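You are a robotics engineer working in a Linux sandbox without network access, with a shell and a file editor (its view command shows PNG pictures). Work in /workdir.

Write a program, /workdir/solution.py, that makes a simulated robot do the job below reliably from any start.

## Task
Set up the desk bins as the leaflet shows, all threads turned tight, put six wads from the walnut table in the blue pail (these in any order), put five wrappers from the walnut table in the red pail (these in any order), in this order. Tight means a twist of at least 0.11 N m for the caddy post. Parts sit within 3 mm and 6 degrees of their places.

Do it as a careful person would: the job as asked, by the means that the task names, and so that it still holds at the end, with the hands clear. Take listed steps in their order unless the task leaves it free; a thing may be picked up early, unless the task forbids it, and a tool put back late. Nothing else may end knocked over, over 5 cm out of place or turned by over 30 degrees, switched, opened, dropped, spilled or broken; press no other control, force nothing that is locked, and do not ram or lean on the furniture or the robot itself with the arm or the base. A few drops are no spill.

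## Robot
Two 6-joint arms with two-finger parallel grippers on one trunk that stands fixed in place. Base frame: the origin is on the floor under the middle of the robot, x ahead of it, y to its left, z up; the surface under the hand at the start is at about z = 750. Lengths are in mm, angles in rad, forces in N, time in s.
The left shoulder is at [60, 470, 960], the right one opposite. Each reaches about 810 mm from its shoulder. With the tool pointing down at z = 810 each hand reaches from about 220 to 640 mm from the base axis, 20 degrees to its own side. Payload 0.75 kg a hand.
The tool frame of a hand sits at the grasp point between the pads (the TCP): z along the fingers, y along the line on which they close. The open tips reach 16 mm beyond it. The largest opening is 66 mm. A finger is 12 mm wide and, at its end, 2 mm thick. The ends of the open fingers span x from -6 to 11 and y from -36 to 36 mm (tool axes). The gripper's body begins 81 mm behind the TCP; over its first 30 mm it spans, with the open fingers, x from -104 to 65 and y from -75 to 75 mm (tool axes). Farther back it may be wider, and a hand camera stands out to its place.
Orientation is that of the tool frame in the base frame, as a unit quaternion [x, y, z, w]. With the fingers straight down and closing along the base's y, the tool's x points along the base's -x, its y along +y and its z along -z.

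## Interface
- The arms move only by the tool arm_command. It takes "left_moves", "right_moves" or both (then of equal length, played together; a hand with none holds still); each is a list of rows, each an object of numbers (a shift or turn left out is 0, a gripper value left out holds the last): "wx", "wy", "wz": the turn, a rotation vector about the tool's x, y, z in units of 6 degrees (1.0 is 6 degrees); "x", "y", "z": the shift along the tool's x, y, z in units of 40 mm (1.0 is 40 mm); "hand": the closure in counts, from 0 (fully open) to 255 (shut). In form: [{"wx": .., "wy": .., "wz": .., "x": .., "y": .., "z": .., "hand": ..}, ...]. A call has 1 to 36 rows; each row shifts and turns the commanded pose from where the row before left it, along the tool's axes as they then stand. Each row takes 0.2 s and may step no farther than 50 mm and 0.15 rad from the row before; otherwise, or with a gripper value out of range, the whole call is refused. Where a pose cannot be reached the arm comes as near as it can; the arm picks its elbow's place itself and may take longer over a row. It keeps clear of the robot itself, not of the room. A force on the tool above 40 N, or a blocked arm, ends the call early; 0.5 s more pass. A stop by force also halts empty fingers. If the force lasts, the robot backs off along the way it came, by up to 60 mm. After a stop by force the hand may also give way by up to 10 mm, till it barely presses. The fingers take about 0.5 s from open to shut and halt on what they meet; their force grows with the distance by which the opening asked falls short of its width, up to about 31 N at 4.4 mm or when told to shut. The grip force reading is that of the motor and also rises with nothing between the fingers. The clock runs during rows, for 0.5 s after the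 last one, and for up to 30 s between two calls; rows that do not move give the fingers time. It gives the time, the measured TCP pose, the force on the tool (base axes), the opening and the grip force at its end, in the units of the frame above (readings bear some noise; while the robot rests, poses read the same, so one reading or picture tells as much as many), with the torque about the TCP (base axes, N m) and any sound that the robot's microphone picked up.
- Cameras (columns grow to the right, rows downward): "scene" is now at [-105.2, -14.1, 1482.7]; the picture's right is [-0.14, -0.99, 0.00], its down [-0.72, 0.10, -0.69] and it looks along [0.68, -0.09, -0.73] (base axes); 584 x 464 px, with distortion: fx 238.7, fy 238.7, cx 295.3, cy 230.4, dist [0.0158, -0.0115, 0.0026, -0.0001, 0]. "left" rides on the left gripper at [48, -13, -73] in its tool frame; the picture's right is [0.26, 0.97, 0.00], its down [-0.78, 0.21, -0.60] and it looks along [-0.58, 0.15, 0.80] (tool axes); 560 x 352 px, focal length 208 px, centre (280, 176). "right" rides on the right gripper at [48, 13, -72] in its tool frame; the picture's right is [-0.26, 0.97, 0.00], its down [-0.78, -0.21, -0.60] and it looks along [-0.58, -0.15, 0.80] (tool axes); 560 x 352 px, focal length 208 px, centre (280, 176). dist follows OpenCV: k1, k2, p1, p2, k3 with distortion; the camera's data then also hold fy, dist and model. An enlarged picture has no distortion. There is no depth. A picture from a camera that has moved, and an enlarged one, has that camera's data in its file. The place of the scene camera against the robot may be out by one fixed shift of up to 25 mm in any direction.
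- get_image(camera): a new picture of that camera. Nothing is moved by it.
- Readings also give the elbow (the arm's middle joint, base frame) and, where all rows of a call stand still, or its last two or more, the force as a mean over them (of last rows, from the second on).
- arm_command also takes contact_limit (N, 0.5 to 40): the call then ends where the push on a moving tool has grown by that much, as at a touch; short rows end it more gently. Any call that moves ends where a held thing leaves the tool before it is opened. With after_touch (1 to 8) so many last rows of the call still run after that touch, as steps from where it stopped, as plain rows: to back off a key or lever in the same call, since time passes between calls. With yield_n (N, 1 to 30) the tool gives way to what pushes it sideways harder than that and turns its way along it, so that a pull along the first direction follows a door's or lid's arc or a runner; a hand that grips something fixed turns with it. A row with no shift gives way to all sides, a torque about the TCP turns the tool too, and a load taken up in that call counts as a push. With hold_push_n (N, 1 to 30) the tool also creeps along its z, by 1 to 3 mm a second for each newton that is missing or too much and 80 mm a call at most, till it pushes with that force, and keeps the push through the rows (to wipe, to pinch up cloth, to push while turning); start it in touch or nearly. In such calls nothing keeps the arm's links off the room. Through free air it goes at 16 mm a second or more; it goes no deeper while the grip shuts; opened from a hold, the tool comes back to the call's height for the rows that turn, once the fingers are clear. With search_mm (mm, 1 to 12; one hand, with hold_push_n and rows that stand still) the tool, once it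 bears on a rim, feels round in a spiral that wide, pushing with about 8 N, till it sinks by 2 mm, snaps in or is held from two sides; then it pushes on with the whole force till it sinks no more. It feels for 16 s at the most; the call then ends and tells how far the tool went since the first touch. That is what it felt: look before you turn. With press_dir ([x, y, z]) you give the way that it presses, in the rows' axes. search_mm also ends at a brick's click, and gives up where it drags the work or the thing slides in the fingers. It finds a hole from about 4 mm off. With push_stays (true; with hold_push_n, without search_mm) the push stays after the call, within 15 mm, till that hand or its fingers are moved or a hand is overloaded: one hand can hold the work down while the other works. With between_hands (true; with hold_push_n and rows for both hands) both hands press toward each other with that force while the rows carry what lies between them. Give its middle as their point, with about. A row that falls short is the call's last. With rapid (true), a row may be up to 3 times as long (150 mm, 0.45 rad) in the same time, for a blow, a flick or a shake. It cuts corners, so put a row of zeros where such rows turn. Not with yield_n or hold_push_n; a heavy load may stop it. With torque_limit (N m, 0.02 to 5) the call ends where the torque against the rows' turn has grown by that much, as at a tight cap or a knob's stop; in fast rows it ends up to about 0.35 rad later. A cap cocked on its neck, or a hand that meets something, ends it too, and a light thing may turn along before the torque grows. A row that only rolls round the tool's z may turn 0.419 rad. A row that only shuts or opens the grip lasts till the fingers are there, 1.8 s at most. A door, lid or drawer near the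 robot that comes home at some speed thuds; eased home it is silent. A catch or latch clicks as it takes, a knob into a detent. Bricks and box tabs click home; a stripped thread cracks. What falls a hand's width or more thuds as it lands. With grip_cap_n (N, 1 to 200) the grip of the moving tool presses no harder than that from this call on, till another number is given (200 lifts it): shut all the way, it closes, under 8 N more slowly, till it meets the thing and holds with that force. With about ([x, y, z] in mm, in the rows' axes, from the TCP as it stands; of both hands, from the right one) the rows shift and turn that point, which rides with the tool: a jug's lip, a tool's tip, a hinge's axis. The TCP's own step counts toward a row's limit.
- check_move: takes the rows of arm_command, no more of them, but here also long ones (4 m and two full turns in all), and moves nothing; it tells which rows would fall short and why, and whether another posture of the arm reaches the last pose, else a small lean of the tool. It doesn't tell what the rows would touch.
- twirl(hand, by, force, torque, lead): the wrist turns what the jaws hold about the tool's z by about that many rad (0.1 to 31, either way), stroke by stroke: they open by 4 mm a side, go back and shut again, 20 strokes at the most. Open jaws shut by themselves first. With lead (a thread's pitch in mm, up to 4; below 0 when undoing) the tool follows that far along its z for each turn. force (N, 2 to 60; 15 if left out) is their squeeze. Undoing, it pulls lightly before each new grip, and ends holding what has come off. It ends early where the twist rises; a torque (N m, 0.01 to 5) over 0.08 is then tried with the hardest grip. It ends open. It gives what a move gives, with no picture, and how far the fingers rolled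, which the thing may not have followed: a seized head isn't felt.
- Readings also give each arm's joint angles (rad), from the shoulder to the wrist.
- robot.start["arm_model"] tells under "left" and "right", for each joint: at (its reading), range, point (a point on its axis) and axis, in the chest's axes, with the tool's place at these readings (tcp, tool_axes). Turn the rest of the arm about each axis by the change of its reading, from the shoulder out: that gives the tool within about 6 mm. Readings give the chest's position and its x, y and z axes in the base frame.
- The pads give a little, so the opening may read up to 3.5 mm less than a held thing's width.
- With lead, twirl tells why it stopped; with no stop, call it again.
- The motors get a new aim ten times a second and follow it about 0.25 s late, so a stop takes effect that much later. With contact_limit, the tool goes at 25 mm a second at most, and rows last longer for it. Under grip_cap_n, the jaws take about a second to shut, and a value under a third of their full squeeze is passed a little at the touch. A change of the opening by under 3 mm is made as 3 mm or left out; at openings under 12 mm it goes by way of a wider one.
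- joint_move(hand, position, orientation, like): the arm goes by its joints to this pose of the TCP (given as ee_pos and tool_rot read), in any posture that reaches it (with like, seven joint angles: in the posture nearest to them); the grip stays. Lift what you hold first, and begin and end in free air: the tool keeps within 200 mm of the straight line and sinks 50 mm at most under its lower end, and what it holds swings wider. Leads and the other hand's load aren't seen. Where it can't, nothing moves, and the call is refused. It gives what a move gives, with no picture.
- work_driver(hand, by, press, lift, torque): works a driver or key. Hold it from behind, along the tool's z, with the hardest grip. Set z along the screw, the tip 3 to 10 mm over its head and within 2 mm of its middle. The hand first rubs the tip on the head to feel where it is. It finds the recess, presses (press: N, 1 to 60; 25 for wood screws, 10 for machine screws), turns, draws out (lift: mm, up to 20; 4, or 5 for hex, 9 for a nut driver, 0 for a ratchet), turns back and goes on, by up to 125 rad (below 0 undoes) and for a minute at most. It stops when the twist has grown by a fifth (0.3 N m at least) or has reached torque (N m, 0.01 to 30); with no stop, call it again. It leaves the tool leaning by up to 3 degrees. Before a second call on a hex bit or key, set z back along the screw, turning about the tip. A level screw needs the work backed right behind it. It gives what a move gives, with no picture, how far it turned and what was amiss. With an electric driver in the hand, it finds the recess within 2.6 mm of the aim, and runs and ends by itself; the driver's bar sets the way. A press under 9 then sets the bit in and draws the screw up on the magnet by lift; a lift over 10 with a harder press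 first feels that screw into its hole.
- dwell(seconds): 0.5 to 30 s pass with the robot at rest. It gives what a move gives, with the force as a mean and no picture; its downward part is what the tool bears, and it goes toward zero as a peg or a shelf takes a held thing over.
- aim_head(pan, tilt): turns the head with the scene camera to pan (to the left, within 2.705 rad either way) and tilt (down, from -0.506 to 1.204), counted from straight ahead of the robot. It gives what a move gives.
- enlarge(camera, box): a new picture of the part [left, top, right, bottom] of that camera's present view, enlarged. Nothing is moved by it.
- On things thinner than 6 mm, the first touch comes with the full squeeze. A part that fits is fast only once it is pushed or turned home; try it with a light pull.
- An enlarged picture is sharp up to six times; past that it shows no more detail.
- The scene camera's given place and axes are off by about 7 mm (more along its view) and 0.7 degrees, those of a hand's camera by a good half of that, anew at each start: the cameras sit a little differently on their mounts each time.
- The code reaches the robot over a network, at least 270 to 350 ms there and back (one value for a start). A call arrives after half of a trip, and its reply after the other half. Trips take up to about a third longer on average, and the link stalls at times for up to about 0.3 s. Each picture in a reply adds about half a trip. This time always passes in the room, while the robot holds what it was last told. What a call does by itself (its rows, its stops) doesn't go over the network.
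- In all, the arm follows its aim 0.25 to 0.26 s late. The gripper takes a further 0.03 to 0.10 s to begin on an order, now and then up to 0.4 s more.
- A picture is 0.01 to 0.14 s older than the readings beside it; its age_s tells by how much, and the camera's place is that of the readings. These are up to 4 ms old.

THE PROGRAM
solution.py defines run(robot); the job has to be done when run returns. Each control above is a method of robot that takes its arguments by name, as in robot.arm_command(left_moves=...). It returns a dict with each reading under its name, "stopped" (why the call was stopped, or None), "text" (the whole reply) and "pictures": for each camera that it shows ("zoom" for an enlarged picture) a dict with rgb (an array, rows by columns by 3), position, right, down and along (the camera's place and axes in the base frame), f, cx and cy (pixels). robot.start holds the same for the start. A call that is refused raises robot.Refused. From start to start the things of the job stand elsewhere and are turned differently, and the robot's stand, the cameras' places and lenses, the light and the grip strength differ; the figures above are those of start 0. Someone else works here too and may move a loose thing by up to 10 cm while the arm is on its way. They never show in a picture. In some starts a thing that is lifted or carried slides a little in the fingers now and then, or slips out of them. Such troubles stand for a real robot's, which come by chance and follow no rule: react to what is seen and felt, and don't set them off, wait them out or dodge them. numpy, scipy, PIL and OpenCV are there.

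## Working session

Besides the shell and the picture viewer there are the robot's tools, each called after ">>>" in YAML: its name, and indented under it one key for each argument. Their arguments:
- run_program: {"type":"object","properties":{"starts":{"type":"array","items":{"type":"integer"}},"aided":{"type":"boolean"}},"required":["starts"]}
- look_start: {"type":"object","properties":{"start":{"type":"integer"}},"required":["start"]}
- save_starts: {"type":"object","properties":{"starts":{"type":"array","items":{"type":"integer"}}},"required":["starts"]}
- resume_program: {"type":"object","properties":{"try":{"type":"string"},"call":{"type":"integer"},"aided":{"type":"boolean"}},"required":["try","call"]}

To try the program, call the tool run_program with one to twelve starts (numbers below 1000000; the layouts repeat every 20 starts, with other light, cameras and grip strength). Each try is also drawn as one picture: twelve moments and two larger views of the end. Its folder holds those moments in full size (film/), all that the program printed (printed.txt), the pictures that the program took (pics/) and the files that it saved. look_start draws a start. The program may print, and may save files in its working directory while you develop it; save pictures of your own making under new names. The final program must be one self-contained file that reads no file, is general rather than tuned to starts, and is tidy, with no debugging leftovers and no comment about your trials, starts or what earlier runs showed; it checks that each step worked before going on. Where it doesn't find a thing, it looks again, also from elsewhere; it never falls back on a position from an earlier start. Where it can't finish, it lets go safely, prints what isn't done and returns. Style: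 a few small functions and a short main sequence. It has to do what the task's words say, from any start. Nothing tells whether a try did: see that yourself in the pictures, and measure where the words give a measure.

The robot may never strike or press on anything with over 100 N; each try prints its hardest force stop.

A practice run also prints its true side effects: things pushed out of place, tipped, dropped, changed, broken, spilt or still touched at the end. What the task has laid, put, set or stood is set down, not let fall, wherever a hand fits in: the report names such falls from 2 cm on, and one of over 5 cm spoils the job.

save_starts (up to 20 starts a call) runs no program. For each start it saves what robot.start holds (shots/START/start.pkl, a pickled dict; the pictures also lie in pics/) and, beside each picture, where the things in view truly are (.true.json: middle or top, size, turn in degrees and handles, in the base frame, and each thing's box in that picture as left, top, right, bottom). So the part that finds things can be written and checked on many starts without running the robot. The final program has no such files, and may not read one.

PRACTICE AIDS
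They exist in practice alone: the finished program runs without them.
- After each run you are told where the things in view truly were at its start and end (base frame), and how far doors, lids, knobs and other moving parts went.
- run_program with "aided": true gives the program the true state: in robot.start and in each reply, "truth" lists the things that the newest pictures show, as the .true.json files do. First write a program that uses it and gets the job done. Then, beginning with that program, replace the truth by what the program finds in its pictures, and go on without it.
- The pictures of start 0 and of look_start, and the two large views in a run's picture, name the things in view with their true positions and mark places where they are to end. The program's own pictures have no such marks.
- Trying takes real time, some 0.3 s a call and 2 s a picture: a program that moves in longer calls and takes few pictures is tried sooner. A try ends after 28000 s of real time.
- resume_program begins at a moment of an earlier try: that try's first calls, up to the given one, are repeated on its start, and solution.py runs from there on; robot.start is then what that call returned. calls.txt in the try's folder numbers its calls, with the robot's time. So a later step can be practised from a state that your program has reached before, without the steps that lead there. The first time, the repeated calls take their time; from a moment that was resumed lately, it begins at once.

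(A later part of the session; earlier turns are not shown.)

```bash
cd /workdir && cat src/30_vision.py && cat dev/pdata.py && cat /tmp/r.py
```

```text
# ---------------------------------------------------------------- seeing

HUES = {'red': [(-5, 14, 0.42)], 'orange': [(25, 11, 0.58)], 'yellow': [(54, 16, 0.35), (38, 6, 0.77)],
        'green': [(130, 35, 0.25)], 'blue': [(217, 18, 0.45)]}  # bands: hue, its spread, least saturation
ON_TABLE = np.array([30, 30, 0.01, 1e-5, 1e-5, 0.3])  # how far a pose may differ from its guess
STANDING = np.array([30, 30, 3, 1e-5, 1e-5, 0.3])
AHEAD = np.array([5, 0.01, 0.01, 1e-5, 1e-5, 1e-5])
FREE = np.array([30, 30, 30, 0.3, 0.3, 0.3])


class View:
    """A picture and the pose of its camera; hidden marks the pixels that show the robot's fingers."""

    def __init__(self, picture, pose):
        self.rgb = cv2.GaussianBlur(picture['rgb'].astype(np.float32), (0, 0), 0.9)
        self.hsv = cv2.cvtColor(self.rgb, cv2.COLOR_RGB2HSV)
        self.f, self.centre, self.pose = picture['f'], np.array([picture['cx'], picture['cy']]) - 0.5, pose
        self.hidden = np.zeros(self.rgb.shape[:2], np.uint8)
        self.masks = {}

    def project(self, points):
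        local = (points - self.pose[:3, 3]) @ self.pose[:3, :3]
        return self.centre + self.f * local[..., :2] / np.maximum(local[..., 2:], 5)

    def at_height(self, pixels, z):
        ray = np.insert((np.asarray(pixels) - self.centre) / self.f, 2, 1, axis=-1) @ self.pose[:3, :3].T
        return self.pose[:3, 3] + ray * (z - self.pose[2, 3]) / np.minimum(ray[..., 2:], -0.05)

    def scale(self, points):
        """Pixels to the mm."""
        return self.f / np.maximum((points - self.pose[:3, 3]) @ self.pose[:3, 2], 5)

    def mask(self, colour):
        if colour not in self.masks:
            hue, saturation, value = cv2.split(self.hsv)
            if colour == 'any':
                mask = value >= 0
            elif colour in ('grey', 'lit'):  # no warmer than the robot's own black
                warmth = (self.rgb[..., 0] - self.rgb[..., 2] - 1) / (value + 0.01)
                mask = (saturation < 0.42) & (warmth < np.clip(np.median(np.r_[warmth[self.hidden > 0], 0]), 0.08, 0.3))
            else:
                mask = (value > 14) & np.any([(abs((hue - middle + 180) % 360 - 180) < spread) & (saturation > least)
                                              for middle, spread, least in HUES[colour]], 0)
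            self.masks[colour] = (mask & (self.hidden == 0)).astype(np.uint8)
        return self.masks[colour]

    def cover(self, points, image=None, value=1):
        """Paints the convex hull of the points, as far as it lies before the camera."""
        image = np.zeros_like(self.hidden) if image is None else image
        depth = (points - self.pose[:3, 3]) @ self.pose[:3, 2:3] - 20
        ahead = depth[:, 0] > 0
        if not ahead.any():
            return image
        cuts = points[ahead] + (points[~ahead, None] - points[ahead]) * depth[ahead] / (depth[ahead] - depth[~ahead, None])
        pixels = self.project(np.vstack([points[ahead], *cuts]))
        return cv2.fillConvexPoly(image, cv2.convexHull((pixels * 16).round().astype(np.int32)), value, shift=4)

    def silhouette(self, part, pose, colour=None, above=0):
        image = np.zeros_like(self.hidden)
        for piece in (piece for piece in part.pieces if piece.colour != 'lit'):
            area = self.cover(apply(pose, piece.above(above)))
            if piece.window is not None:
                area &= self.cover(apply(pose, piece.window))
            image[area > 0] = not piece.hole and colour in (None, piece.colour)
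        return image


def sample(image, pixels, outside=0):
    pixels = pixels.astype(np.float32)
    return cv2.remap(image, pixels[..., 0], pixels[..., 1], cv2.INTER_LINEAR, borderValue=outside)


def depth_in(hull, pixels):
    """How far the pixels lie inside a convex polygon."""
    along = unit(np.roll(hull, -1, 0) - hull)
    inward = np.stack([-along[:, 1], along[:, 0]], 1)
    return (pixels @ inward.T - (hull * inward).sum(1)).min(1)


def hull_of(view, points):
    pixels = view.project(points)
    order = cv2.convexHull(pixels.astype(np.float32), returnPoints=False)[:, 0]
    return order, pixels[order]


def outline(view, part, pose):
    """For each piece: its colour, the points on its visible outline and their outward normals in the picture."""
    hulls = {piece: hull_of(view, apply(pose, piece.corners)) for piece in part.pieces}
    for index, (piece, (order, hull)) in enumerate(hulls.items()):
        steps = np.roll(hull, -1, 0) - hull
        ends = np.cumsum(np.linalg.norm(steps, axis=1))
        places = np.interp(np.linspace(0, ends[-1], int(np.clip(ends[-1] / 5, 24, 160)), endpoint=False),
                           np.r_[0, ends], np.arange(len(ends) + 1))
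        side = places.astype(int)
        corners = piece.corners[order]
        points = corners[side] + (np.roll(corners, -1, 0) - corners)[side] * (places - side)[:, None]
        normals = unit(np.stack([steps[side, 1], -steps[side, 0]], 1))
        pixels = view.project(apply(pose, points))
        seen = points[:, 2] >= part.sunk
        if piece.window is None:
            covers = [cover for other, (_, cover) in hulls.items() if other is not piece and other.window is None]
        else:
            seen &= depth_in(hull_of(view, apply(pose, piece.window))[1], pixels) > 2
            covers = [hull_of(view, apply(pose, other.above(points[0, 2])))[1] for other in part.pieces[index:]
                      if other.window is None and other.corners[:, 2].max() > points[0, 2] + 1]
        for cover in covers:
            seen &= depth_in(cover, pixels) < -1
        if seen.any() and piece.colour != 'cover':
            yield piece.colour, points[seen], normals[seen] * (-1 if piece.hole else 1)


def find_edges(view, colour, pixels, normals, reach):
    """Seeks the edge of a colour along each normal; gives where it is, whether it was found, and whether it is in view."""
    offsets = np.arange(-reach - 3, reach + 3.1, 0.5)
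    line = pixels[:, None] + normals[:, None] * offsets[:, None]
    across = 1.5 * np.stack([-normals[:, 1], normals[:, 0]], 1)[:, None]
    rgb = sum(sample(view.rgb, line + k * across) for k in (-1, 0, 1)) / 3
    steps, inside = rgb[:, 5:-7] - rgb[:, 7:-5], sample(view.mask(colour).astype(np.float32), line)
    slope = steps.mean(2) if colour == 'lit' else np.linalg.norm(steps, axis=2)
    apart = 1 if colour == 'lit' else 1 - 0.8 * inside[:, 12:]
    free = sample((view.hidden == 0).astype(np.float32), line) > 0.99
    free = free[:, :-12] & free[:, 12:] & free[:, 6:-6]
    offsets = offsets[6:-6]
    score = slope * inside[:, :-12] * apart * free * np.exp(-0.5 * (offsets / reach) ** 2)
    score = score[:, 1:-1] * (slope[:, 1:-1] >= np.maximum(slope[:, :-2], slope[:, 2:]))
    best, rows = score.argmax(1) + 1, np.arange(len(pixels))
    before, peak, after = (slope[rows, best + k] for k in (-1, 0, 1))
    offset = offsets[best] + 0.25 * (before - after) / np.minimum(before - 2 * peak + after, -1e-6)
    return pixels + normals * offset[:, None], score.max(1) > 0.5, free[:, len(offsets) // 2]


def fit(sights, guess, spread, reaches=(7, 4, 2, 1.2), edges=outline):
    """Draws the outline of a shape onto the edges in the pictures; sights are pairs of a view and the shape.

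    Gives the pose and the share of the visible outline that lies on an edge.
    """
    pose, share = guess, 0.0
    if getattr(sights[0][1], 'round', False):
        spread = np.r_[spread[:5], 1e-5]
    for reach in reaches:
        matches, in_view = [], 0
        for view, shape in sights:
            for colour, points, normals in edges(view, shape, pose):
                placed = apply(pose, points)
                span = float(np.clip(reach * np.median(view.scale(placed)), 2, 40))
                targets, found, free = find_edges(view, colour, view.project(placed), normals, span)
                matches.append((view, points[found], normals[found], targets[found], span))
                in_view += free.sum()
        for _ in range(4):
            normal, gradient, close = np.diag(spread ** -2.0), change_between(pose, guess) / spread ** 2, 0
            for view, points, normals, targets, span in matches:
                placed = apply(pose, points)
                pixels, scale = view.project(placed), view.scale(placed)
                miss = ((targets - pixels) * normals).sum(1)
                outward = -((pixels - view.centre) * normals).sum(1) / view.f
                pull = np.column_stack([normals, outward]) @ view.pose[:3, :3].T * scale[:, None]
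                rows = np.hstack([pull, np.cross(placed - pose[:3, 3], pull)])
                weight = 0.3 / (1 + (miss / max(0.7, span / 4)) ** 2)
                normal += rows.T @ (rows * weight[:, None])
                gradient += rows.T @ (weight * miss)
                close += (abs(miss) < np.maximum(1.2, 0.7 * scale)).sum()
            pose = nudged(pose, np.linalg.solve(normal, gradient))
            share = close / max(in_view, 30)
    return pose, share


def best_shift(view, part, pose, slack):
    """Slides the part's silhouette over the mask of its colour; gives the best score and the pose there."""
    middle = apply(pose, [0, 0, part.height / 2])
    margin = int(np.clip(5 * view.scale(middle), 2, 12))
    shape, whole = view.silhouette(part, pose, part.colour, part.sunk), view.silhouette(part, pose, part.colour)
    around = cv2.dilate(shape, np.ones((2 * margin + 1,) * 2, np.uint8))
    if shape.sum() < 20:
        return -1.0, pose
    x, y, width, height = cv2.boundingRect(around)
    around &= 1 - whole
    template = (shape / shape.sum() - 0.7 * around / max(around.sum(), 1))[y:y + height, x:x + width]
    pad = int(slack * view.scale(middle)) + 1
    mask = np.pad(view.mask(part.colour), pad)[y:y + height + 2 * pad, x:x + width + 2 * pad]
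    scores = cv2.matchTemplate(mask.astype(np.float32), template.astype(np.float32), cv2.TM_CCORR)
    _, score, _, peak = cv2.minMaxLoc(scores)
    moved = view.at_height(view.project(middle) + np.array(peak) - pad, middle[2])
    return score, slide(*(moved - middle)) @ pose


def blobs(view, mask, z, least_area):
    """The middles, at height z, of the mask's patches that are at least so large (mm^2)."""
    _, _, stats, middles = cv2.connectedComponentsWithStats(mask)
    points = view.at_height(middles[1:], z)
    return points[stats[1:, cv2.CC_STAT_AREA] > least_area * view.scale(points) ** 2]


def search(view, part, guesses, slack):
    """The best match of a part near any of the guessed poses, and its score."""
    score, pose = max((best_shift(view, part, guess, slack) for guess in guesses), key=lambda found: found[0], default=(-1, None))
    return (score, pose) if pose is None else best_shift(view, part, pose, 15)


def match(view, part, guess):
    """The pose of a part that is at the guess or near it; else None."""
    pose, share = fit([(view, part)], guess, ON_TABLE)
    if share < 0.6:
        fits = [fit([(view, part)], start, STANDING) for start in (guess, search(view, part, [guess], 35)[1])]
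        pose, share = max(fits, key=lambda found: found[1])
    return pose if share > 0.5 else None


def find_owl(view, pose):
    """The pose of a pail with the yaw that its owl shows; None where the owl does not face the camera."""
    facing = on_table(*pose[:2, 3], np.arctan2(*(view.pose - pose)[1::-1, 3]) + np.pi / 2, pose[2, 3] - TABLE)
    degrees, z = np.meshgrid(np.arange(-75, 75.1, 0.5), np.arange(31, 97.0))
    wall = (48.8 + 0.077 * z)[..., None] * np.stack([np.sin(degrees * DEG), -np.cos(degrees * DEG), 0 * z], -1)
    rgb = sample(view.rgb, view.project(apply(facing, wall + z[..., None] * [0, 0, 1])))
    pattern = np.zeros(z.shape, np.float32)
    for middle, height, half_width, half_height, pale in OWL:
        pattern[np.hypot((degrees - middle) / half_width, (z - height) / half_height) < 1] = pale
    pattern = cv2.GaussianBlur(pattern, (0, 0), 1.5)[5:-5, abs(degrees[0] + 5) < 18.1]
    scores = cv2.matchTemplate(rgb[..., :2].min(2), pattern, cv2.TM_CCOEFF_NORMED).max(0)
    return facing @ spin(Z, (degrees[0, scores.argmax()] + 23) * DEG) if scores.max() > 0.6 else None


def stitch(tiles):
    """One picture from enlarged pictures that share a camera."""
    f = tiles[0]['f']
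    corners = np.array([(np.array(corner) - [tile['cx'], tile['cy']]) * f / tile['f']
                        for tile in tiles for corner in ((0, 0), tile['rgb'].shape[1::-1])])
    cx, cy = -corners.min(0)
    rgb = np.zeros((*np.ptp(corners, axis=0).astype(int)[::-1], 3), np.uint8)
    for tile in tiles:
        k = f / tile['f']
        warp = np.array([[k, 0, cx - 0.5 - k * (tile['cx'] - 0.5)], [0, k, cy - 0.5 - k * (tile['cy'] - 0.5)]])
        cv2.warpAffine(tile['rgb'], warp, rgb.shape[1::-1], rgb, borderMode=cv2.BORDER_TRANSPARENT)
    return dict(tiles[0], rgb=rgb, cx=cx, cy=cy)


def disc(diameter):
    return cv2.getStructuringElement(cv2.MORPH_ELLIPSE, (int(diameter) | 1,) * 2)


class TableMap:
    """A view redrawn as from straight above, at the height of the litter, without the parts that are known."""

    def __init__(self, view, xs, ys, known, whole_table=False):
        self.eye, self.cell = view.pose[:3, 3], 1.5 if whole_table else 0.5
        grid = np.meshgrid(np.arange(*xs, self.cell), np.arange(*ys, self.cell), [TABLE + 12], indexing='ij')
        self.points = np.stack(grid, -1)[:, :, 0]
        pixels = view.project(self.points)
        blur = 0.4 * self.cell * view.scale(self.points.mean((0, 1)))
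        rgb = cv2.GaussianBlur(view.rgb, (0, 0), blur) if blur > 0.8 else view.rgb
        colour = np.log((8 if whole_table else 30) + sample(rgb, pixels))
        covered = view.hidden | (view.hsv[..., 2] < 0.5)
        for part, pose in known.items():
            covered |= view.silhouette(part, pose)
        self.open = 1 - cv2.dilate(sample(covered, pixels, 1), self.disc(13 if whole_table else 7))
        if whole_table:
            self.sides = self.find_sides(colour)
            self.open &= (self.points[..., 1] > self.sides[0]) & (self.points[..., 1] < self.sides[1])
        self.light = colour.mean(2)
        grain = abs(self.light - cv2.GaussianBlur(self.light, (0, 0), 2.5))
        self.rough = (cv2.GaussianBlur(grain, (0, 0), 2) > (0.04 if whole_table else 0.025)) & self.open
        self.yellow = sample(view.mask('yellow'), pixels)
        self.bare = self.open & (1 - cv2.morphologyEx(self.rough, cv2.MORPH_OPEN, self.disc(10)))

    def disc(self, diameter):
        return disc(diameter / self.cell)

    def find_sides(self, colour):
        """The y of the table's right and left edge."""
        steps = np.linalg.norm(np.roll(colour, 4, 1) - np.roll(colour, -4, 1), axis=2)
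        edges = self.points[0, np.ma.median(np.ma.array(steps, mask=self.open == 0), axis=0).filled(1) > 0.13, 1]
        return max(edges[edges < -430], default=TABLE_Y[0]), min(edges[edges > 430], default=TABLE_Y[1])

    def leaflet(self):
        """Points on the largest patterned thing at the back of the table, without what lies before its straight foot."""
        behind = (self.points[..., 0] > 640) & (abs(self.points[..., 1]) < 470)
        _, labels, stats, _ = cv2.connectedComponentsWithStats(self.rough & behind)
        cells = labels == 1 + np.argmax(np.r_[stats[1:, cv2.CC_STAT_AREA], 0])
        if cells.sum() < 2500:
            return np.empty((0, 2))
        points, foot = self.points[cells][:, :2], self.points[cells & (cells.cumsum(0) == 1)][:, :2]
        normals = spin(Z, np.arange(-30, 30, 0.5) * DEG)[:, :2, X]
        levels = normals @ foot.T
        support = (abs(levels[:, :, None] - levels[:, None]) < 2).sum(2)
        best = np.unravel_index(support.argmax(), support.shape)
        return points[points @ normals[best[0]] > levels[best] - 2]

    def litter(self, leaflet):
        """The kind and pose of each crumpled thing outside the leaflet's outline."""
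        outside = depth_in(leaflet, self.points[..., :2].reshape(-1, 2)).reshape(self.open.shape) < -2
        solid = cv2.morphologyEx((self.rough | self.yellow & self.open) & outside, cv2.MORPH_CLOSE, self.disc(8))
        count, labels = cv2.connectedComponents(cv2.morphologyEx(solid, cv2.MORPH_OPEN, self.disc(19)))
        for label in range(1, count):
            patch = labels == label
            around = self.light[(cv2.dilate(patch.astype(np.uint8), self.disc(22)) > patch) & (self.open > 0)]
            for cells in self.split(np.argwhere(patch)):
                points, yellow, light = (layer[tuple(cells.T)] for layer in (self.points, self.yellow, self.light))
                middle = points.mean(0)
                smear = 5 * (middle - self.eye)[:2] / (middle - self.eye)[2]
                sizes, axes = np.linalg.eigh(np.cov(points[:, :2].T) - np.outer(smear, smear))
                pale = len(around) and np.percentile(light, 85) > np.median(around) + 0.05
                if len(cells) * self.cell ** 2 > 600 and sizes[1] < 28 ** 2 and (pale or yellow.mean() > 0.22):
                    yield 'wrapper' if yellow.mean() > 0.22 else 'wad', on_table(*middle[:2], np.arctan2(axes[1, 1], axes[0, 1]))

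    def split(self, cells):
        """Parts a patch that is too large or too long for one thing; the yellow wrappers are the larger things."""
        cell = self.cell / (1.15 if self.yellow[tuple(cells.T)].mean() > 0.4 else 1)
        width, length = np.sqrt(abs(np.linalg.eigvalsh(np.cov(cells.T)))) * cell
        count = max(int(len(cells) * cell ** 2 / 2400 + 0.4), 1 + (width > 8 and 24 < length < 40))
        if not 2 <= count <= 4:
            return [cells]
        labels = cv2.kmeans(cells.astype(np.float32), count, None, (cv2.TERM_CRITERIA_MAX_ITER, 20, 0), 3, cv2.KMEANS_PP_CENTERS)[1]
        return [cells[labels[:, 0] == k] for k in range(count)]

    def bare_spots(self, radius):
        """Places with nothing but table for that far round."""
        room = cv2.distanceTransform(np.pad(self.bare.astype(np.uint8), 1), cv2.DIST_L2, 5)[1:-1, 1:-1] * self.cell
        return self.points[::14, ::14][room[::14, ::14] > radius][:, :2]

import sys,glob,re,os,pickle,numpy as np,cv2
os.chdir('/tmp');sys.path.insert(0,'/workdir');import solution as S;os.chdir('/workdir')
class U(pickle.Unpickler):
    def persistent_load(s,i): return S.NAMES[i[1]] if i[0]=='n' else None if i[0]=='r' else S.scrap(i[1])
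def state(run,n):
    d=U(open(f'runs/{run}/state{n}.pkl','rb')).load();b=S.Bench.__new__(S.Bench);arms=[]
    for x in d.pop('arms'):
        a=S.Arm.__new__(S.Arm);vars(a).update(x);arms.append(a)
    vars(b).update(d);b.left,b.right=b.arms=tuple(arms);return b
def pic(run,c):
    calls=[int(l.split()[0]) for l in open(f'runs/{run}/calls.txt') if 'enlarge' in l]
    P=sorted(glob.glob(f'runs/{run}/pics/*_zoom.png'),key=lambda f:int(os.path.basename(f).split('_')[0]))
    calls=calls[len(calls)-len(P):]
    return cv2.imread(P[calls.index(c)])[:,:,::-1].copy()
def views(run,n):
    V,guess,a,k=pickle.load(open(f'runs/{run}/fit{n:04d}.pkl','rb'));out=[]
    for j,(pose,f,c,h) in enumerate(V):
        v=S.View(dict(rgb=pic(run,n-len(V)+1+j),f=f,cx=c[0]+.5,cy=c[1]+.5),pose);v.hidden=cv2.imdecode(h,0);out.append(v)
    return out,guess
def posts(pats):
    for f in sorted(sum((glob.glob(f'runs/{p}*/trace.txt') for p in pats),[])):
        T=open(f).read();run=f.split('/')[1]
        m=re.search(r'checkpoint calibrate the arms finely (\d+)',T)
        if not m: continue
        b=state(run,m[1]);T=T[m.end():T.find('STEP set the caddy')]
        if 'put_in right' not in T: continue
        T=T[T.index('put_in right'):]
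        ns=sorted({int(x) for x in re.findall(r'\[(\d+)\]\s+fit post',T)});res=re.findall(r'is_down post (\w+) ',T)
        yield run,b,ns,res
class Q: n=0;truth=None
S.SPY=Q;S.log=lambda *a:None
import json
def picture(run,c):
    calls=[int(l.split()[0]) for l in open(f'runs/{run}/calls.txt') if 'enlarge' in l]
    P=sorted(glob.glob(f'runs/{run}/pics/*_zoom.png'),key=lambda f:int(os.path.basename(f).split('_')[0]))
    f=P[calls[len(calls)-len(P):].index(c)];j=json.load(open(f[:-3]+'json'));j['rgb']=cv2.imread(f)[:,:,::-1].copy();return j
def handview(run,c,arm,opening=66):
    p=picture(run,c);arm.opening=opening
    arm.angles=S.joint_angles(S.inverse(arm.shoulder)@S.camera_pose(p)@S.inverse(arm.given_mount))
    return arm.hide(S.View(p,arm.pose@S.nudged(arm.mount,arm.error[11:])))
def overview(run,b,c):
    """c: call of the first tile"""
    return S.View(S.stitch([picture(run,c+k) for k in range(3)]),b.wide.pose)
exec(open('/workdir/dev/pdata.py').read())
from multiprocessing import Pool
def job(f):
    run=f.split('/')[1];txt=open(f).read()
    m=re.search(r'checkpoint put the red sign in (\d+)',txt)
    if not m: return []
    n=int(m[1]);b=state(run,n)
    cs=[int(x) for x in re.findall(r'\[(\d+)\]\s+fit caddy',txt) if n-3<int(x)<=n]
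    try: v=overview(run,b,cs[0]-3)
    except Exception as e: print(run,repr(e));return []
    part=S.BLUE_SIGN;pose=b.poses[S.RACK]@S.slide(z=8);out=[run,part in b.poses]
    a=cv2.erode(v.silhouette(part,pose,None,part.sunk),S.disc(3));h=v.hsv[a>0];out+=[np.median(h[:,0]).round(),np.percentile(h[:,1],[25,50,75])]
    for band in((217,18,.45),(220,22,.33),(222,25,.25),(225,30,.2)):
        S.HUES['blue']=[band];v.masks={}
        seeds=S.blobs(v,v.mask('blue'),S.TABLE+8+32,250);seeds=[s for s in seeds if 230<s[0]<740 and abs(s[1])<700 and np.hypot(s[0]-350,s[1]-60)>140]
        F=[S.search(v,part,[S.on_table(*s[:2],yaw,8) for yaw in part.yaws],part.radius+20) for s in seeds]
        good=[f for f in F if S.distance(f[1],pose)<20];bad=[f for f in F if S.distance(f[1],pose)>=20 and f[0]>.25]
        g=max(good,key=lambda f:f[0],default=None)
        out.append(f"| {g[0]:.2f} {S._fit([(v,part)],g[1],S.ON_TABLE)[1]:.2f}" if g else '| ---- ----');out.append(f"rack {S._fit([(v,part)],pose,S.ON_TABLE)[1]:.2f}")
        out.append(' '.join(f'({f[0]:.2f} {S._fit([(v,part)],f[1],S.ON_TABLE)[1]:.2f})' for f in bad))
    return [out]
np.set_printoptions(precision=2)
F=sorted(sum((glob.glob(f'runs/{p}*/trace.txt') for p in ('086','090','092','093')),[]))
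with Pool(2) as P: R=sum(P.map(job,F),[])
for r in sorted(R,key=lambda r:r[3][1]): print(*r)
```

```bash
cd /workdir && sed -i "s/b.wide.pose)/b.wide['pose'])/" dev/pdata.py && time python3 /tmp/r.py 2>&1 | tail -60; cat src/80_steps.py src/90_main.py
```

```text
092_start170 True 219.0 [0.16 0.24 0.54] | 0.30 0.50 rack 0.50  | 0.38 0.53 rack 0.53  | 0.42 0.53 rack 0.53  | 0.44 0.53 rack 0.53 
093_start190 False 222.0 [0.17 0.25 0.48] | ---- ---- rack 0.47  | 0.34 0.53 rack 0.53  | 0.38 0.53 rack 0.53  | 0.41 0.53 rack 0.53 
092_start174 True 223.0 [0.08 0.27 0.52] | 0.31 0.53 rack 0.53  | 0.42 0.53 rack 0.53  | 0.48 0.57 rack 0.57  | 0.52 0.57 rack 0.57 
090_start158 True 222.0 [0.08 0.27 0.49] | 0.26 0.47 rack 0.47  | 0.36 0.50 rack 0.50  | 0.41 0.53 rack 0.53  | 0.45 0.53 rack 0.53 
092_start172 True 234.0 [0.12 0.31 0.52] | 0.31 0.53 rack 0.53  | 0.44 0.57 rack 0.57  | 0.51 0.57 rack 0.57  | 0.57 0.57 rack 0.57 
093_start187 False 220.0 [0.15 0.32 0.51] | ---- ---- rack 0.47  | 0.37 0.47 rack 0.50  | 0.41 0.47 rack 0.53  | 0.44 0.47 rack 0.53 (0.40 0.30)
090_start164 True 224.0 [0.09 0.33 0.53] | 0.32 0.53 rack 0.53  | 0.48 0.57 rack 0.57  | 0.54 0.57 rack 0.57  | 0.59 0.57 rack 0.57 
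092_start176 True 227.0 [0.1  0.34 0.53] | 0.32 0.60 rack 0.60  | 0.48 0.63 rack 0.63  | 0.52 0.63 rack 0.63  | 0.57 0.63 rack 0.63 (0.45 0.53)
093_start184 True 226.0 [0.12 0.35 0.53] | 0.35 0.57 rack 0.57  | 0.52 0.57 rack 0.57  | 0.58 0.57 rack 0.57  | 0.62 0.57 rack 0.57 
093_start182 True 227.0 [0.12 0.36 0.56] | 0.36 0.57 rack 0.57  | 0.43 0.57 rack 0.57  | 0.51 0.57 rack 0.57  | 0.53 0.57 rack 0.57 
086_start145 True 223.0 [0.15 0.37 0.56] | 0.41 0.57 rack 0.57  | 0.53 0.57 rack 0.57  | 0.61 0.57 rack 0.57  | 0.66 0.57 rack 0.57 
090_start162 True 222.0 [0.09 0.38 0.56] | 0.33 0.53 rack 0.53  | 0.45 0.57 rack 0.57  | 0.49 0.57 rack 0.57  | 0.52 0.57 rack 0.57 
086_start142 True 224.0 [0.11 0.38 0.56] | 0.34 0.53 rack 0.50  | 0.45 0.53 rack 0.57  | 0.50 0.53 rack 0.57  | 0.54 0.57 rack 0.57 
086_start136 True 224.0 [0.15 0.38 0.57] | 0.39 0.57 rack 0.57  | 0.51 0.63 rack 0.63  | 0.60 0.60 rack 0.63  | 0.64 0.63 rack 0.63 
086_start138 True 224.0 [0.14 0.38 0.57] | 0.35 0.50 rack 0.50  | 0.45 0.53 rack 0.53  | 0.52 0.53 rack 0.53 (0.43 0.43) | 0.56 0.53 rack 0.53 
092_start178 True 224.0 [0.13 0.38 0.56] | 0.34 0.50 rack 0.50  | 0.45 0.53 rack 0.53  | 0.53 0.53 rack 0.53  | 0.59 0.53 rack 0.53 
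093_start191 True 220.0 [0.19 0.4  0.58] | 0.42 0.57 rack 0.53  | 0.57 0.57 rack 0.57  | 0.65 0.57 rack 0.57  | 0.71 0.57 rack 0.57 (0.72 0.43) (0.71 0.47)
090_start167 True 226.0 [0.1  0.4  0.59] | 0.39 0.47 rack 0.47  | 0.46 0.53 rack 0.53  | 0.51 0.53 rack 0.53 (0.70 0.50) | 0.53 0.53 rack 0.53 (0.71 0.50)
092_start70 True 225.0 [0.12 0.41 0.6 ] | 0.38 0.53 rack 0.53  | 0.46 0.57 rack 0.57 (0.38 0.23) | 0.50 0.57 rack 0.57 (0.79 0.57) (0.52 0.20) | 0.54 0.57 rack 0.57 (0.75 0.47) (0.38 0.17) (0.37 0.17) (0.34 0.17) (0.58 0.13) (0.25 0.20)
086_start140 True 224.0 [0.2  0.41 0.59] | 0.48 0.60 rack 0.60  | 0.60 0.60 rack 0.50  | 0.68 0.53 rack 0.53  | 0.75 0.53 rack 0.53 (0.57 0.43) (0.59 0.40)
093_start181 True 224.0 [0.21 0.42 0.6 ] | 0.44 0.53 rack 0.53  | 0.55 0.53 rack 0.53  | 0.64 0.53 rack 0.53  | 0.72 0.53 rack 0.53 (0.46 0.17) (0.41 0.30)
093_start189 True 219.0 [0.17 0.42 0.59] | 0.43 0.60 rack 0.60  | 0.52 0.60 rack 0.60  | 0.58 0.60 rack 0.60  | 0.62 0.60 rack 0.60 
093_start183 True 222.0 [0.2  0.43 0.61] | 0.46 0.53 rack 0.53  | 0.58 0.53 rack 0.53  | 0.68 0.53 rack 0.53  | 0.75 0.53 rack 0.53 
092_start175 True 218.0 [0.22 0.43 0.6 ] | 0.46 0.60 rack 0.60  | 0.58 0.60 rack 0.60  | 0.65 0.60 rack 0.60  | 0.73 0.60 rack 0.60 
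086_start135 True 220.0 [0.23 0.44 0.58] | 0.47 0.57 rack 0.57  | 0.57 0.57 rack 0.57  | 0.66 0.57 rack 0.57  | 0.73 0.57 rack 0.57 (0.50 0.27)
090_start163 True 219.0 [0.26 0.45 0.63] | 0.51 0.57 rack 0.57  | 0.68 0.57 rack 0.57  | 0.77 0.57 rack 0.57  | 0.84 0.57 rack 0.57 (0.65 0.23) (0.62 0.17) (0.67 0.43) (0.47 0.50) (0.47 0.50) (0.49 0.50)
090_start168 True 222.0 [0.27 0.45 0.6 ] | 0.52 0.57 rack 0.57  | 0.66 0.57 rack 0.57  | 0.78 0.57 rack 0.57  | 0.84 0.57 rack 0.57 
092_start171 True 219.0 [0.27 0.46 0.61] | 0.50 0.57 rack 0.57  | 0.66 0.57 rack 0.57  | 0.78 0.57 rack 0.57 (0.40 0.40) (0.30 0.13) | 0.84 0.57 rack 0.57 (0.49 0.13) (0.44 0.17)
090_start165 True 220.0 [0.25 0.46 0.6 ] | 0.49 0.57 rack 0.57  | 0.62 0.60 rack 0.57  | 0.72 0.60 rack 0.57 (0.30 0.13) (0.57 0.30) | 0.81 0.57 rack 0.57 (0.84 0.50) (0.68 0.30)
086_start143 True 220.0 [0.26 0.47 0.62] | 0.52 0.57 rack 0.57  | 0.66 0.57 rack 0.57  | 0.77 0.57 rack 0.57  | 0.86 0.57 rack 0.57 (0.68 0.23) (0.55 0.17) (0.69 0.50)
086_start139 True 218.0 [0.26 0.47 0.61] | 0.52 0.63 rack 0.63  | 0.65 0.63 rack 0.63  | 0.75 0.63 rack 0.63  | 0.84 0.63 rack 0.63 (0.46 0.50) (0.52 0.50)
093_start185 True 219.0 [0.29 0.47 0.62] | 0.54 0.57 rack 0.57  | 0.67 0.57 rack 0.57  | 0.80 0.57 rack 0.57 (0.56 0.23) | 0.86 0.57 rack 0.57 (0.50 0.13) (0.84 0.50) (0.69 0.30)
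090_start161 True 220.0 [0.26 0.48 0.62] | 0.48 0.50 rack 0.50  | 0.58 0.53 rack 0.53 (0.55 0.53) | 0.66 0.53 rack 0.53 (0.54 0.20) (0.54 0.20) (0.41 0.30) | 0.74 0.53 rack 0.53 
090_start166 True 220.0 [0.27 0.48 0.63] | 0.54 0.63 rack 0.63  | 0.66 0.63 rack 0.63  | 0.76 0.63 rack 0.63 (0.33 0.23) | 0.86 0.63 rack 0.63 (0.56 0.40)
086_start132 True 220.0 [0.27 0.48 0.62] | 0.50 0.57 rack 0.57  | 0.64 0.57 rack 0.57  | 0.75 0.57 rack 0.57  | 0.83 0.57 rack 0.57 (0.71 0.20)
086_start133 True 223.0 [0.29 0.48 0.63] | 0.52 0.60 rack 0.60  | 0.65 0.60 rack 0.60  | 0.78 0.60 rack 0.60 (0.59 0.33) (0.43 0.17) | 0.84 0.60 rack 0.60 
090_start169 True 222.0 [0.26 0.48 0.63] | 0.49 0.60 rack 0.60  | 0.60 0.60 rack 0.60 (0.44 0.47) | 0.71 0.60 rack 0.60  | 0.79 0.60 rack 0.60 (0.36 0.10) (0.49 0.43)
092_start177 True 216.0 [0.3  0.49 0.63] | 0.56 0.60 rack 0.60  | 0.69 0.60 rack 0.60  | 0.80 0.60 rack 0.60  | 0.87 0.60 rack 0.60 
086_start128 True 221.0 [0.31 0.49 0.64] | 0.58 0.57 rack 0.57  | 0.70 0.57 rack 0.57  | 0.82 0.57 rack 0.57  | 0.89 0.57 rack 0.57 
092_start179 True 222.0 [0.29 0.49 0.64] | 0.54 0.63 rack 0.63  | 0.67 0.63 rack 0.63  | 0.80 0.63 rack 0.63 (0.40 0.53) | 0.89 0.63 rack 0.63 (0.41 0.03) (0.45 0.07)
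093_start188 True 217.0 [0.29 0.49 0.65] | 0.56 0.57 rack 0.57  | 0.70 0.57 rack 0.57  | 0.82 0.57 rack 0.57  | 0.91 0.57 rack 0.57 (0.45 0.23)
090_start160 True 218.0 [0.31 0.5  0.66] | 0.59 0.60 rack 0.60  | 0.72 0.60 rack 0.60 (0.49 0.43) (0.48 0.47) | 0.86 0.53 rack 0.53  | 0.93 0.50 rack 0.47 (0.35 0.47)
093_start186 True 219.0 [0.31 0.51 0.65] | 0.57 0.63 rack 0.63  | 0.70 0.63 rack 0.63  | 0.85 0.63 rack 0.63 (0.52 0.07) | 0.93 0.63 rack 0.63 (0.74 0.33) (0.40 0.17)
086_start146 True 219.0 [0.3  0.51 0.66] | 0.57 0.63 rack 0.63  | 0.69 0.63 rack 0.63  | 0.82 0.63 rack 0.63  | 0.89 0.63 rack 0.63 (0.41 0.20)
093_start180 True 220.0 [0.33 0.51 0.67] | 0.58 0.60 rack 0.60  | 0.74 0.60 rack 0.60  | 0.87 0.60 rack 0.47 (0.35 0.20) (0.38 0.30) | 0.93 0.57 rack 0.50 
092_start173 True 219.0 [0.34 0.51 0.66] | 0.55 0.60 rack 0.60  | 0.72 0.60 rack 0.60  | 0.85 0.60 rack 0.60 (0.43 0.13) | 0.92 0.60 rack 0.60 (0.67 0.40) (0.66 0.40) (0.72 0.57) (0.48 0.10)
092_start159 True 219.0 [0.31 0.53 0.66] | 0.57 0.60 rack 0.60  | 0.69 0.60 rack 0.60 (0.40 0.43) (0.46 0.47) | 0.82 0.60 rack 0.60 (0.60 0.53) | 0.88 0.60 rack 0.60 (0.51 0.20) (0.48 0.43)
# ---------------------------------------------------------------- the leaflet's steps

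SEARCH = np.array([(0, 0), (0, 0), (-1.3, 0), (1.3, 0), (0, -1.5), (0, 1.5)])
STROKE, TIP, STUD = 2.85, 8 * DEG, 10.5
PAIL_IN_WELL = replace(GRIPS['pail'].upright(), widths=(0.3, 16))
TIGHT, AMPLY_TIGHT = 0.16, 0.24  # N m; both leave room for the error of the reading


def seat(bench, part):
    return bench.poses[CADDY] @ SEATS[part]


def any_way_round(place):
    return place @ spin(Z, ALL_ROUND[::2])


def height_above(arm, place):
    """How far the highest point of the load's foot is above its place."""
    off = change_between(place, arm.pose @ arm.load_pose)
    return off[Z] + arm.load.radius * np.hypot(*off[3:5])


def see_past_load(bench, arm, part):
    """A part's pose as both cameras show it past the loaded hand."""
    guess, shape = bench.poses[part], bench.shape(part)
    views = arm.look(apply(guess, shape.corners)), bench.look(apply(guess, shape.corners))
    for view in views:
        view.hidden |= cv2.dilate(view.silhouette(arm.load, arm.pose @ arm.load_pose), disc(7))
    pose, share = fit([(view, shape) for view in views], guess, ON_TABLE)
    if share < 0.45:
        raise Trouble(f'the {part.name} is no longer where it was')
    return pose


def check_caddy(bench, arm):
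    """Looks where the caddy is; gives how it has moved."""
    before = bench.poses[CADDY]
    bench.place_caddy(see_past_load(bench, arm, CADDY))
    return bench.poses[CADDY] @ inverse(before)


def clear_of_knob(bench, place):
    return slide(y=0.15 * (place - seat(bench, POST))[1, 3]) @ place


def lift_off(bench, arm, place, above):
    arm.go(holding(arm, place, above), 6)
    arm.go(holding(arm, clear_of_knob(bench, place), above + 10), 6)


def measure_up(bench, arm, place, above):
    """Brings the load over its place on the caddy and measures both; gives that place as it is now seen."""
    park(bench)
    travel(bench, arm, arm.angles_for(holding(arm, clear_of_knob(bench, place), above)))
    locate_load(bench, arm)
    if arm.load in RINGS and abs(arm.load_pose[Y, Z]) > 0.25:
        raise Trouble(f'the {arm.load.name} has tipped in the fingers')
    place = check_caddy(bench, arm) @ place
    for pail, ring in RING_OF.items():
        if arm.load is ring:  # a pail has play in its well
            place = slide(*(see_past_load(bench, arm, pail) - place)[:2, 3]) @ place
    return place


def push_down(arm, place, above, force):
    """Lowers the load to so far above its place and then bears on it."""
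    arm.go(holding(arm, place, above), 4)
    arm.follow([arm.angles_for(holding(arm, place, above))], 5, push=force)


def is_down(bench, arm, place, height):
    """Tells whether the load is over its place and less than so far above it; all but the post may swivel in the fingers."""
    if arm.load is not POST:
        locate_load(bench, arm, hidden_foot(arm.load))
    return height_above(arm, place) < height and distance(arm.pose @ arm.load_pose, place) < 6


def put_in(bench, arm, place, mouth):
    """Brings the load past the mouth of its seat, which is so far above its place; gives the place where it has gone in.

    Where it bears on the rim, the next try makes up for the miss that was seen; later ones also try round about.
    """
    lead = np.zeros(2)
    for shift in SEARCH[:4] if arm.load in RINGS else SEARCH:
        place = measure_up(bench, arm, place, mouth + 16)
        goal = slide(*shift + bench.vary(0.5, 2)) @ place
        aim = slide(*lead) @ goal
        arm.go(holding(arm, aim, mouth + 6))
        arm.settle(holding(arm, aim, mouth + 6))
        push_down(arm, aim, mouth - 5.5, 2)
        if is_down(bench, arm, goal, mouth - 1.5):
            return goal
        lead = np.clip(lead + 0.7 * (goal - arm.pose @ arm.load_pose)[:2, 3], -3, 3)
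        lift_off(bench, arm, aim, mouth + 6)
    raise Trouble(f'the {arm.load.name} does not go into its place')


def hook_in(bench, arm, place, mouth, offsets=(-3.3, 2.5)):
    """Puts the load's held end in first, as a tipped edge finds its way; then draws that end to its stop and levels the load.

    The offsets toward the held end are those at which it enters and to which it is drawn.
    """
    to_hand = unit(inverse(arm.load_pose)[:3, 3] * [1, 1, 0])
    tipped = nudged(slide(z=arm.load.radius * TIP), np.r_[0, 0, 0, TIP * np.cross([0, 0, 1], to_hand)])
    entry, drawn = slide(*offsets[0] * to_hand) @ tipped, slide(*offsets[1] * to_hand)
    place = put_in(bench, arm, place @ entry, mouth) @ inverse(entry)
    arm.go(holding(arm, place @ drawn @ tipped, mouth - 6), 3)
    arm.go(holding(arm, place @ drawn, mouth - 6), 3)
    return place


def snap_home(arm, tool):
    """Bears down from this pose ever harder; tells whether a snap was heard."""
    for force in (12, 18, 24, 30, 35):
        if arm.snapped or arm.follow([arm.angles_for(tool)], 5, push=force):
            break
    arm.relax()
    return arm.snapped


def let_go(bench, arm):
    bench.mounted.add(arm.load)
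    release(bench, arm, grips_of(arm.load).opening)


def mount(bench, part, put):
    """Puts a part in its seat, and looks whether it has stayed there."""
    if part not in bench.mounted:
        put(bench, part)
    look_round(bench)
    place = seat(bench, part)
    pose, share = fit([(bench.look(apply(place, part.corners)), bench.shape(part))], place, ON_TABLE)
    if share < 0.35 or distance(pose, place) > 7:
        bench.mounted.remove(part)
        raise Trouble(f'the {part.name} has not stayed in its seat')


def stand_in(bench, arm, places, mouth, enter=put_in):
    """Puts the load in its seat and lets go once it is seen to be down."""
    place = enter(bench, arm, best_place(bench, arm, places), mouth)
    push_down(arm, place, 1, 0)
    if not is_down(bench, arm, place, 9):
        lift_off(bench, arm, place, mouth + 8)
        raise Trouble(f'the {arm.load.name} does not go all the way down')
    let_go(bench, arm)


def shift_grip(arm):
    arm.relax()
    arm.grip(36)
    arm.roll(-STROKE, 0.4)
    if arm.grip(0) < GRIPS['post'].widths[0]:
        arm.load = None
        arm.back_out(66)
        raise Trouble('the fingers have lost the post')


def tighten(arm, friction):
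    """Turns on in small steps while it bears down, so that the caddy stays; gives the highest twist that has lasted."""
    arm.go(slide(z=-1) @ arm.pose, 4, push=8)
    twists, lasting = [0, 0, 0], 0
    while len(twists) < 23 and lasting < AMPLY_TIGHT:
        arm.roll(arm.aim[5] + 0.04, 0.04)
        twists.append(arm.twist - friction)
        lasting = max(lasting, np.mean(twists[-4:]))
    arm.relax()
    return lasting


def screw_tight(arm):
    """Turns the load clockwise, stroke by stroke, till the twist is well above that of the wrist's own friction."""
    friction = []
    for _ in range(20):
        arm.go(slide(z=-1) @ arm.pose, 4, push=4)  # lest the thread lift the caddy and take it along
        if not arm.roll(STROKE, 0.3, torque_limit=0.06):
            friction.append(arm.twist)
        else:
            if arm.angles[5] > STROKE - 1.3:
                shift_grip(arm)
            if tighten(arm, max(np.median(friction or 0.08), 0)) > TIGHT:
                return
        if arm.angles[5] > STROKE - 0.5:
            shift_grip(arm)
    raise Trouble('the post does not come tight')


def arm_to_mount(bench, part):
    """The arm that holds the part, or is nearer to its seat, or to the part itself where that hardly differs."""
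    return min(bench.arms, key=lambda arm: -1 if arm.load is part else distance(arm.shoulder, seat(bench, part))
               + 0.15 * distance(arm.shoulder, bench.poses.get(part, seat(bench, part))))


def start_thread(bench, arm):
    """Puts the post on its stud, brings the hand into line with it, and feels whether the first half turn goes freely."""
    places = seat(bench, POST) @ spin(Z, np.arange(0, 360, 5) * DEG)
    put_in(bench, arm, places[abs(arm.angles_for(holding(arm, places))[:, 5] + STROKE - 0.2).argmin()], STUD)
    start, swivel = arm.aim[5], spin(Y, -arm.load_pose[X, Z])
    arm.go(slide(z=-1) @ arm.pose @ swivel, 4, push=4)
    arm.load_pose = inverse(swivel) @ arm.load_pose
    if arm.roll(0, 0.3, torque_limit=0.08):
        arm.roll(start - 0.2, 0.3)
        arm.go(slide(z=20) @ arm.pose, 6)
        raise Trouble('the post jams on its stud')
    bench.mounted.add(POST)


def screw_post(bench):
    arm, grips = bench.right, GRIPS['post'].upright()
    if POST not in bench.mounted:
        pick_for(bench, POST, grips, arm, any_way_round(seat(bench, POST)))
        start_thread(bench, arm)
    elif arm.load is not POST:
        choice = choose(bench, POST, grips, [arm])
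        if not (choice and close_in(bench, arm, POST, grips, choice[1])):
            raise Trouble('the post cannot be taken again')
    screw_tight(arm)
    let_go(bench, arm)


def snap_knob(bench, knob):
    arm, places = arm_to_mount(bench, knob), any_way_round(seat(bench, knob))
    pick_for(bench, knob, GRIPS['knob'], arm, places)
    arm.snapped = False
    place = put_in(bench, arm, best_place(bench, arm, places), 12)
    if not snap_home(arm, holding(arm, place)):
        lift_off(bench, arm, place, 15)
        raise Trouble('the knob does not snap home')
    let_go(bench, arm)


def sight_owl(bench, pail):
    """Measures a pail's pose with its yaw; an owl that does not show is taken to be on the far side."""
    view = bench.look(apply(bench.poses[pail], pail.corners))
    pose, share = fit([(view, bench.shape(pail))], bench.poses[pail], ON_TABLE)
    if share < 0.5:
        raise Trouble(f'the {pail.name} is no longer where it was')
    owl = find_owl(view, pose)
    bench.poses[pail] = pose @ spin(Z, np.pi / 2 - yaw_of(pose)) if owl is None else owl
    return owl is not None


def stand_pail(bench, pail):
    arm, grips, places = arm_to_mount(bench, pail), GRIPS['pail'], any_way_round(seat(bench, pail))
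    if pail in bench.poses and sight_owl(bench, pail) and choose(bench, pail, grips, [arm], places[:1]):
        places = places[:1]
    pick_for(bench, pail, grips, arm, places)
    stand_in(bench, arm, places, WELL_TOP - PLATE)


def face_front(bench, pail, slack):
    """Turns the pail in its well till its owl looks to the front."""
    for _ in range(8):
        park(bench)
        seen = sight_owl(bench, pail)
        turn = wrap(yaw_of(seat(bench, pail)) - yaw_of(bench.poses[pail])) if seen else 90 * DEG
        if abs(turn) < slack:
            return
        slack = 2.5 * DEG
        for share in (1, 0.5):
            if lead_to(bench, pail, PAIL_IN_WELL, bench.poses[pail] @ spin(Z, share * turn)):
                break
    raise Trouble(f"the {pail.name}'s owl does not come to the front")


def owls_to_front(bench, slack):
    for pail in PAILS:
        face_front(bench, pail, slack)


def lay_ring(bench, ring):
    arm, places = arm_to_mount(bench, ring), any_way_round(seat(bench, ring))
    pick_for(bench, ring, GRIPS['ring'], arm, places)
    hook_in(bench, arm, best_place(bench, arm, places), 12, (0, -6))
    let_go(bench, arm)


def press_ring(bench, ring):
    """The open fingers go into the ring as a cone, so that they push it straight down."""
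    arm = arm_to_mount(bench, ring)
    tools = seat(bench, ring) @ from_above(all_round(0, -3)[:12], UPRIGHT)
    angles = arm.angles_for(tools)
    gaps = bench.room(dict.fromkeys((ring, *PAILS))).clearance(arm, angles, 66, enough=15)
    tool = tools[np.argmax(gaps / 15 + np.minimum(leeway(angles), 0.3) - 0.05 * abs(angles[:, 5] - arm.angles[5]))]
    arm.grip(66)
    travel(bench, arm, arm.angles_for(tool @ slide(z=-45)))
    examine(bench, arm, ring)
    tool = bench.poses[ring] @ inverse(seat(bench, ring)) @ tool
    arm.snapped = False
    arm.go(tool, 6)
    snapped = snap_home(arm, tool)
    arm.grip(45)
    arm.go(tool @ slide(z=-50))
    if not snapped:
        raise Trouble(f'the {ring.name} does not snap home')


def slot_sign(bench, sign):
    """The right hand takes it from the rack; the left one puts the blue sign in, as only it has room there."""
    arm, place = bench.left if sign is BLUE_SIGN else bench.right, seat(bench, sign) @ slide(y=-1.3)
    meeting = seat(bench, POST) @ slide(0, -70, 205)
    if arm.load is not sign:
        pick_for(bench, sign, GRIPS['sign'], bench.right, (meeting if arm is bench.left else place)[None])
    if arm.load is not sign:
        hand_over(bench, bench.right, arm, sign_grips(-1), meeting, place)
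    stand_in(bench, arm, [place], SLOT_TOP - PLATE, hook_in)


# ---------------------------------------------------------------- the job

TRIES = 12
SETBACKS = (Trouble, LookupError, ValueError, cv2.error)  # the latter three where a thing or a picture is not as expected


def recover(bench):
    """Feels what the hands still hold, takes them aside and looks at the table anew.

    A part that has failed twice in the same grip is set down, to be taken afresh; so is a ring at once, as it tips in the fingers.
    """
    for arm in bench.arms:
        if arm.load and arm.grip(0) < grips_of(arm.load).widths[0]:
            arm.load = None
        if arm.load not in (None, CADDY, *bench.mounted):
            travel(bench, arm, arm.home)
    look_round(bench)
    for arm in bench.arms:
        if arm.load not in (None, CADDY, *bench.mounted) and not arm.load.sunk and (bench.failures % 3 == 2 or arm.load in RINGS):
            put_aside(bench, arm)


def attempt(bench, step, *arguments):
    for bench.failures in range(TRIES):
        try:
            if bench.failures and bench.map:
                recover(bench)
            return step(bench, *arguments)
        except (*SETBACKS, bench.robot.Refused) as trouble:
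            last = trouble
    raise Trouble(last)


def withdraw(bench):
    """Sets down what the hands still hold and takes them clear."""
    for bench.failures, arm in itertools.product(range(4), bench.arms):
        with contextlib.suppress(*SETBACKS, bench.robot.Refused):
            if arm.load is CADDY or arm.load in bench.mounted:
                release(bench, arm, grips_of(arm.load).opening)
            elif arm.load:
                put_aside(bench, arm)
    with contextlib.suppress(*SETBACKS, bench.robot.Refused):
        park(bench)


STEPS = (('find the things', get_ready),
         ('calibrate the arms', calibrate_arms, 4, 60),
         ('bring the caddy within reach', fetch_caddy, 1),
         ('calibrate the arms finely', calibrate_arms, 9, 40),
         ('screw the post tight', screw_post),
         ('set the caddy straight', fetch_caddy, 2),
         ('snap the knob on', mount, KNOB, snap_knob),
         ('put the blue pail in', mount, BLUE_PAIL, stand_pail),
         ('put the red pail in', mount, RED_PAIL, stand_pail),
         ('turn the owls to the front', owls_to_front, 2.5 * DEG),
         ('lay the yellow ring on', mount, YELLOW_RING, lay_ring),
         ('snap the yellow ring home', press_ring, YELLOW_RING),
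         ('lay the green ring on', mount, GREEN_RING, lay_ring),
         ('snap the green ring home', press_ring, GREEN_RING),
         ('check the owls', owls_to_front, 3.5 * DEG),
         ('put the red sign in', mount, RED_SIGN, slot_sign),
         ('put the blue sign in', mount, BLUE_SIGN, slot_sign),
         ('check the owls again', owls_to_front, 4 * DEG),
         *((f'put wad {k + 1} in the blue pail', bin_piece, 'wad', BLUE_PAIL) for k in range(6)),
         ('check for stray wads', bin_strays, 'wad', BLUE_PAIL),
         *((f'put wrapper {k + 1} in the red pail', bin_piece, 'wrapper', RED_PAIL) for k in range(5)),
         ('check for stray wrappers', bin_strays, 'wrapper', RED_PAIL),
         ('check the owls a last time', owls_to_front, 4 * DEG))


def run(robot):
    bench = Bench(robot)
    for number, (_, step, *arguments) in enumerate(STEPS):
        try:
            attempt(bench, step, *arguments)
        except Trouble as trouble:
            print(f'Stopped, as {trouble}. Not done:', '; '.join(name for name, *_ in STEPS[number:]))
            break
    withdraw(bench)
real	0m11.338s
user	0m21.543s
sys	0m0.609s
```

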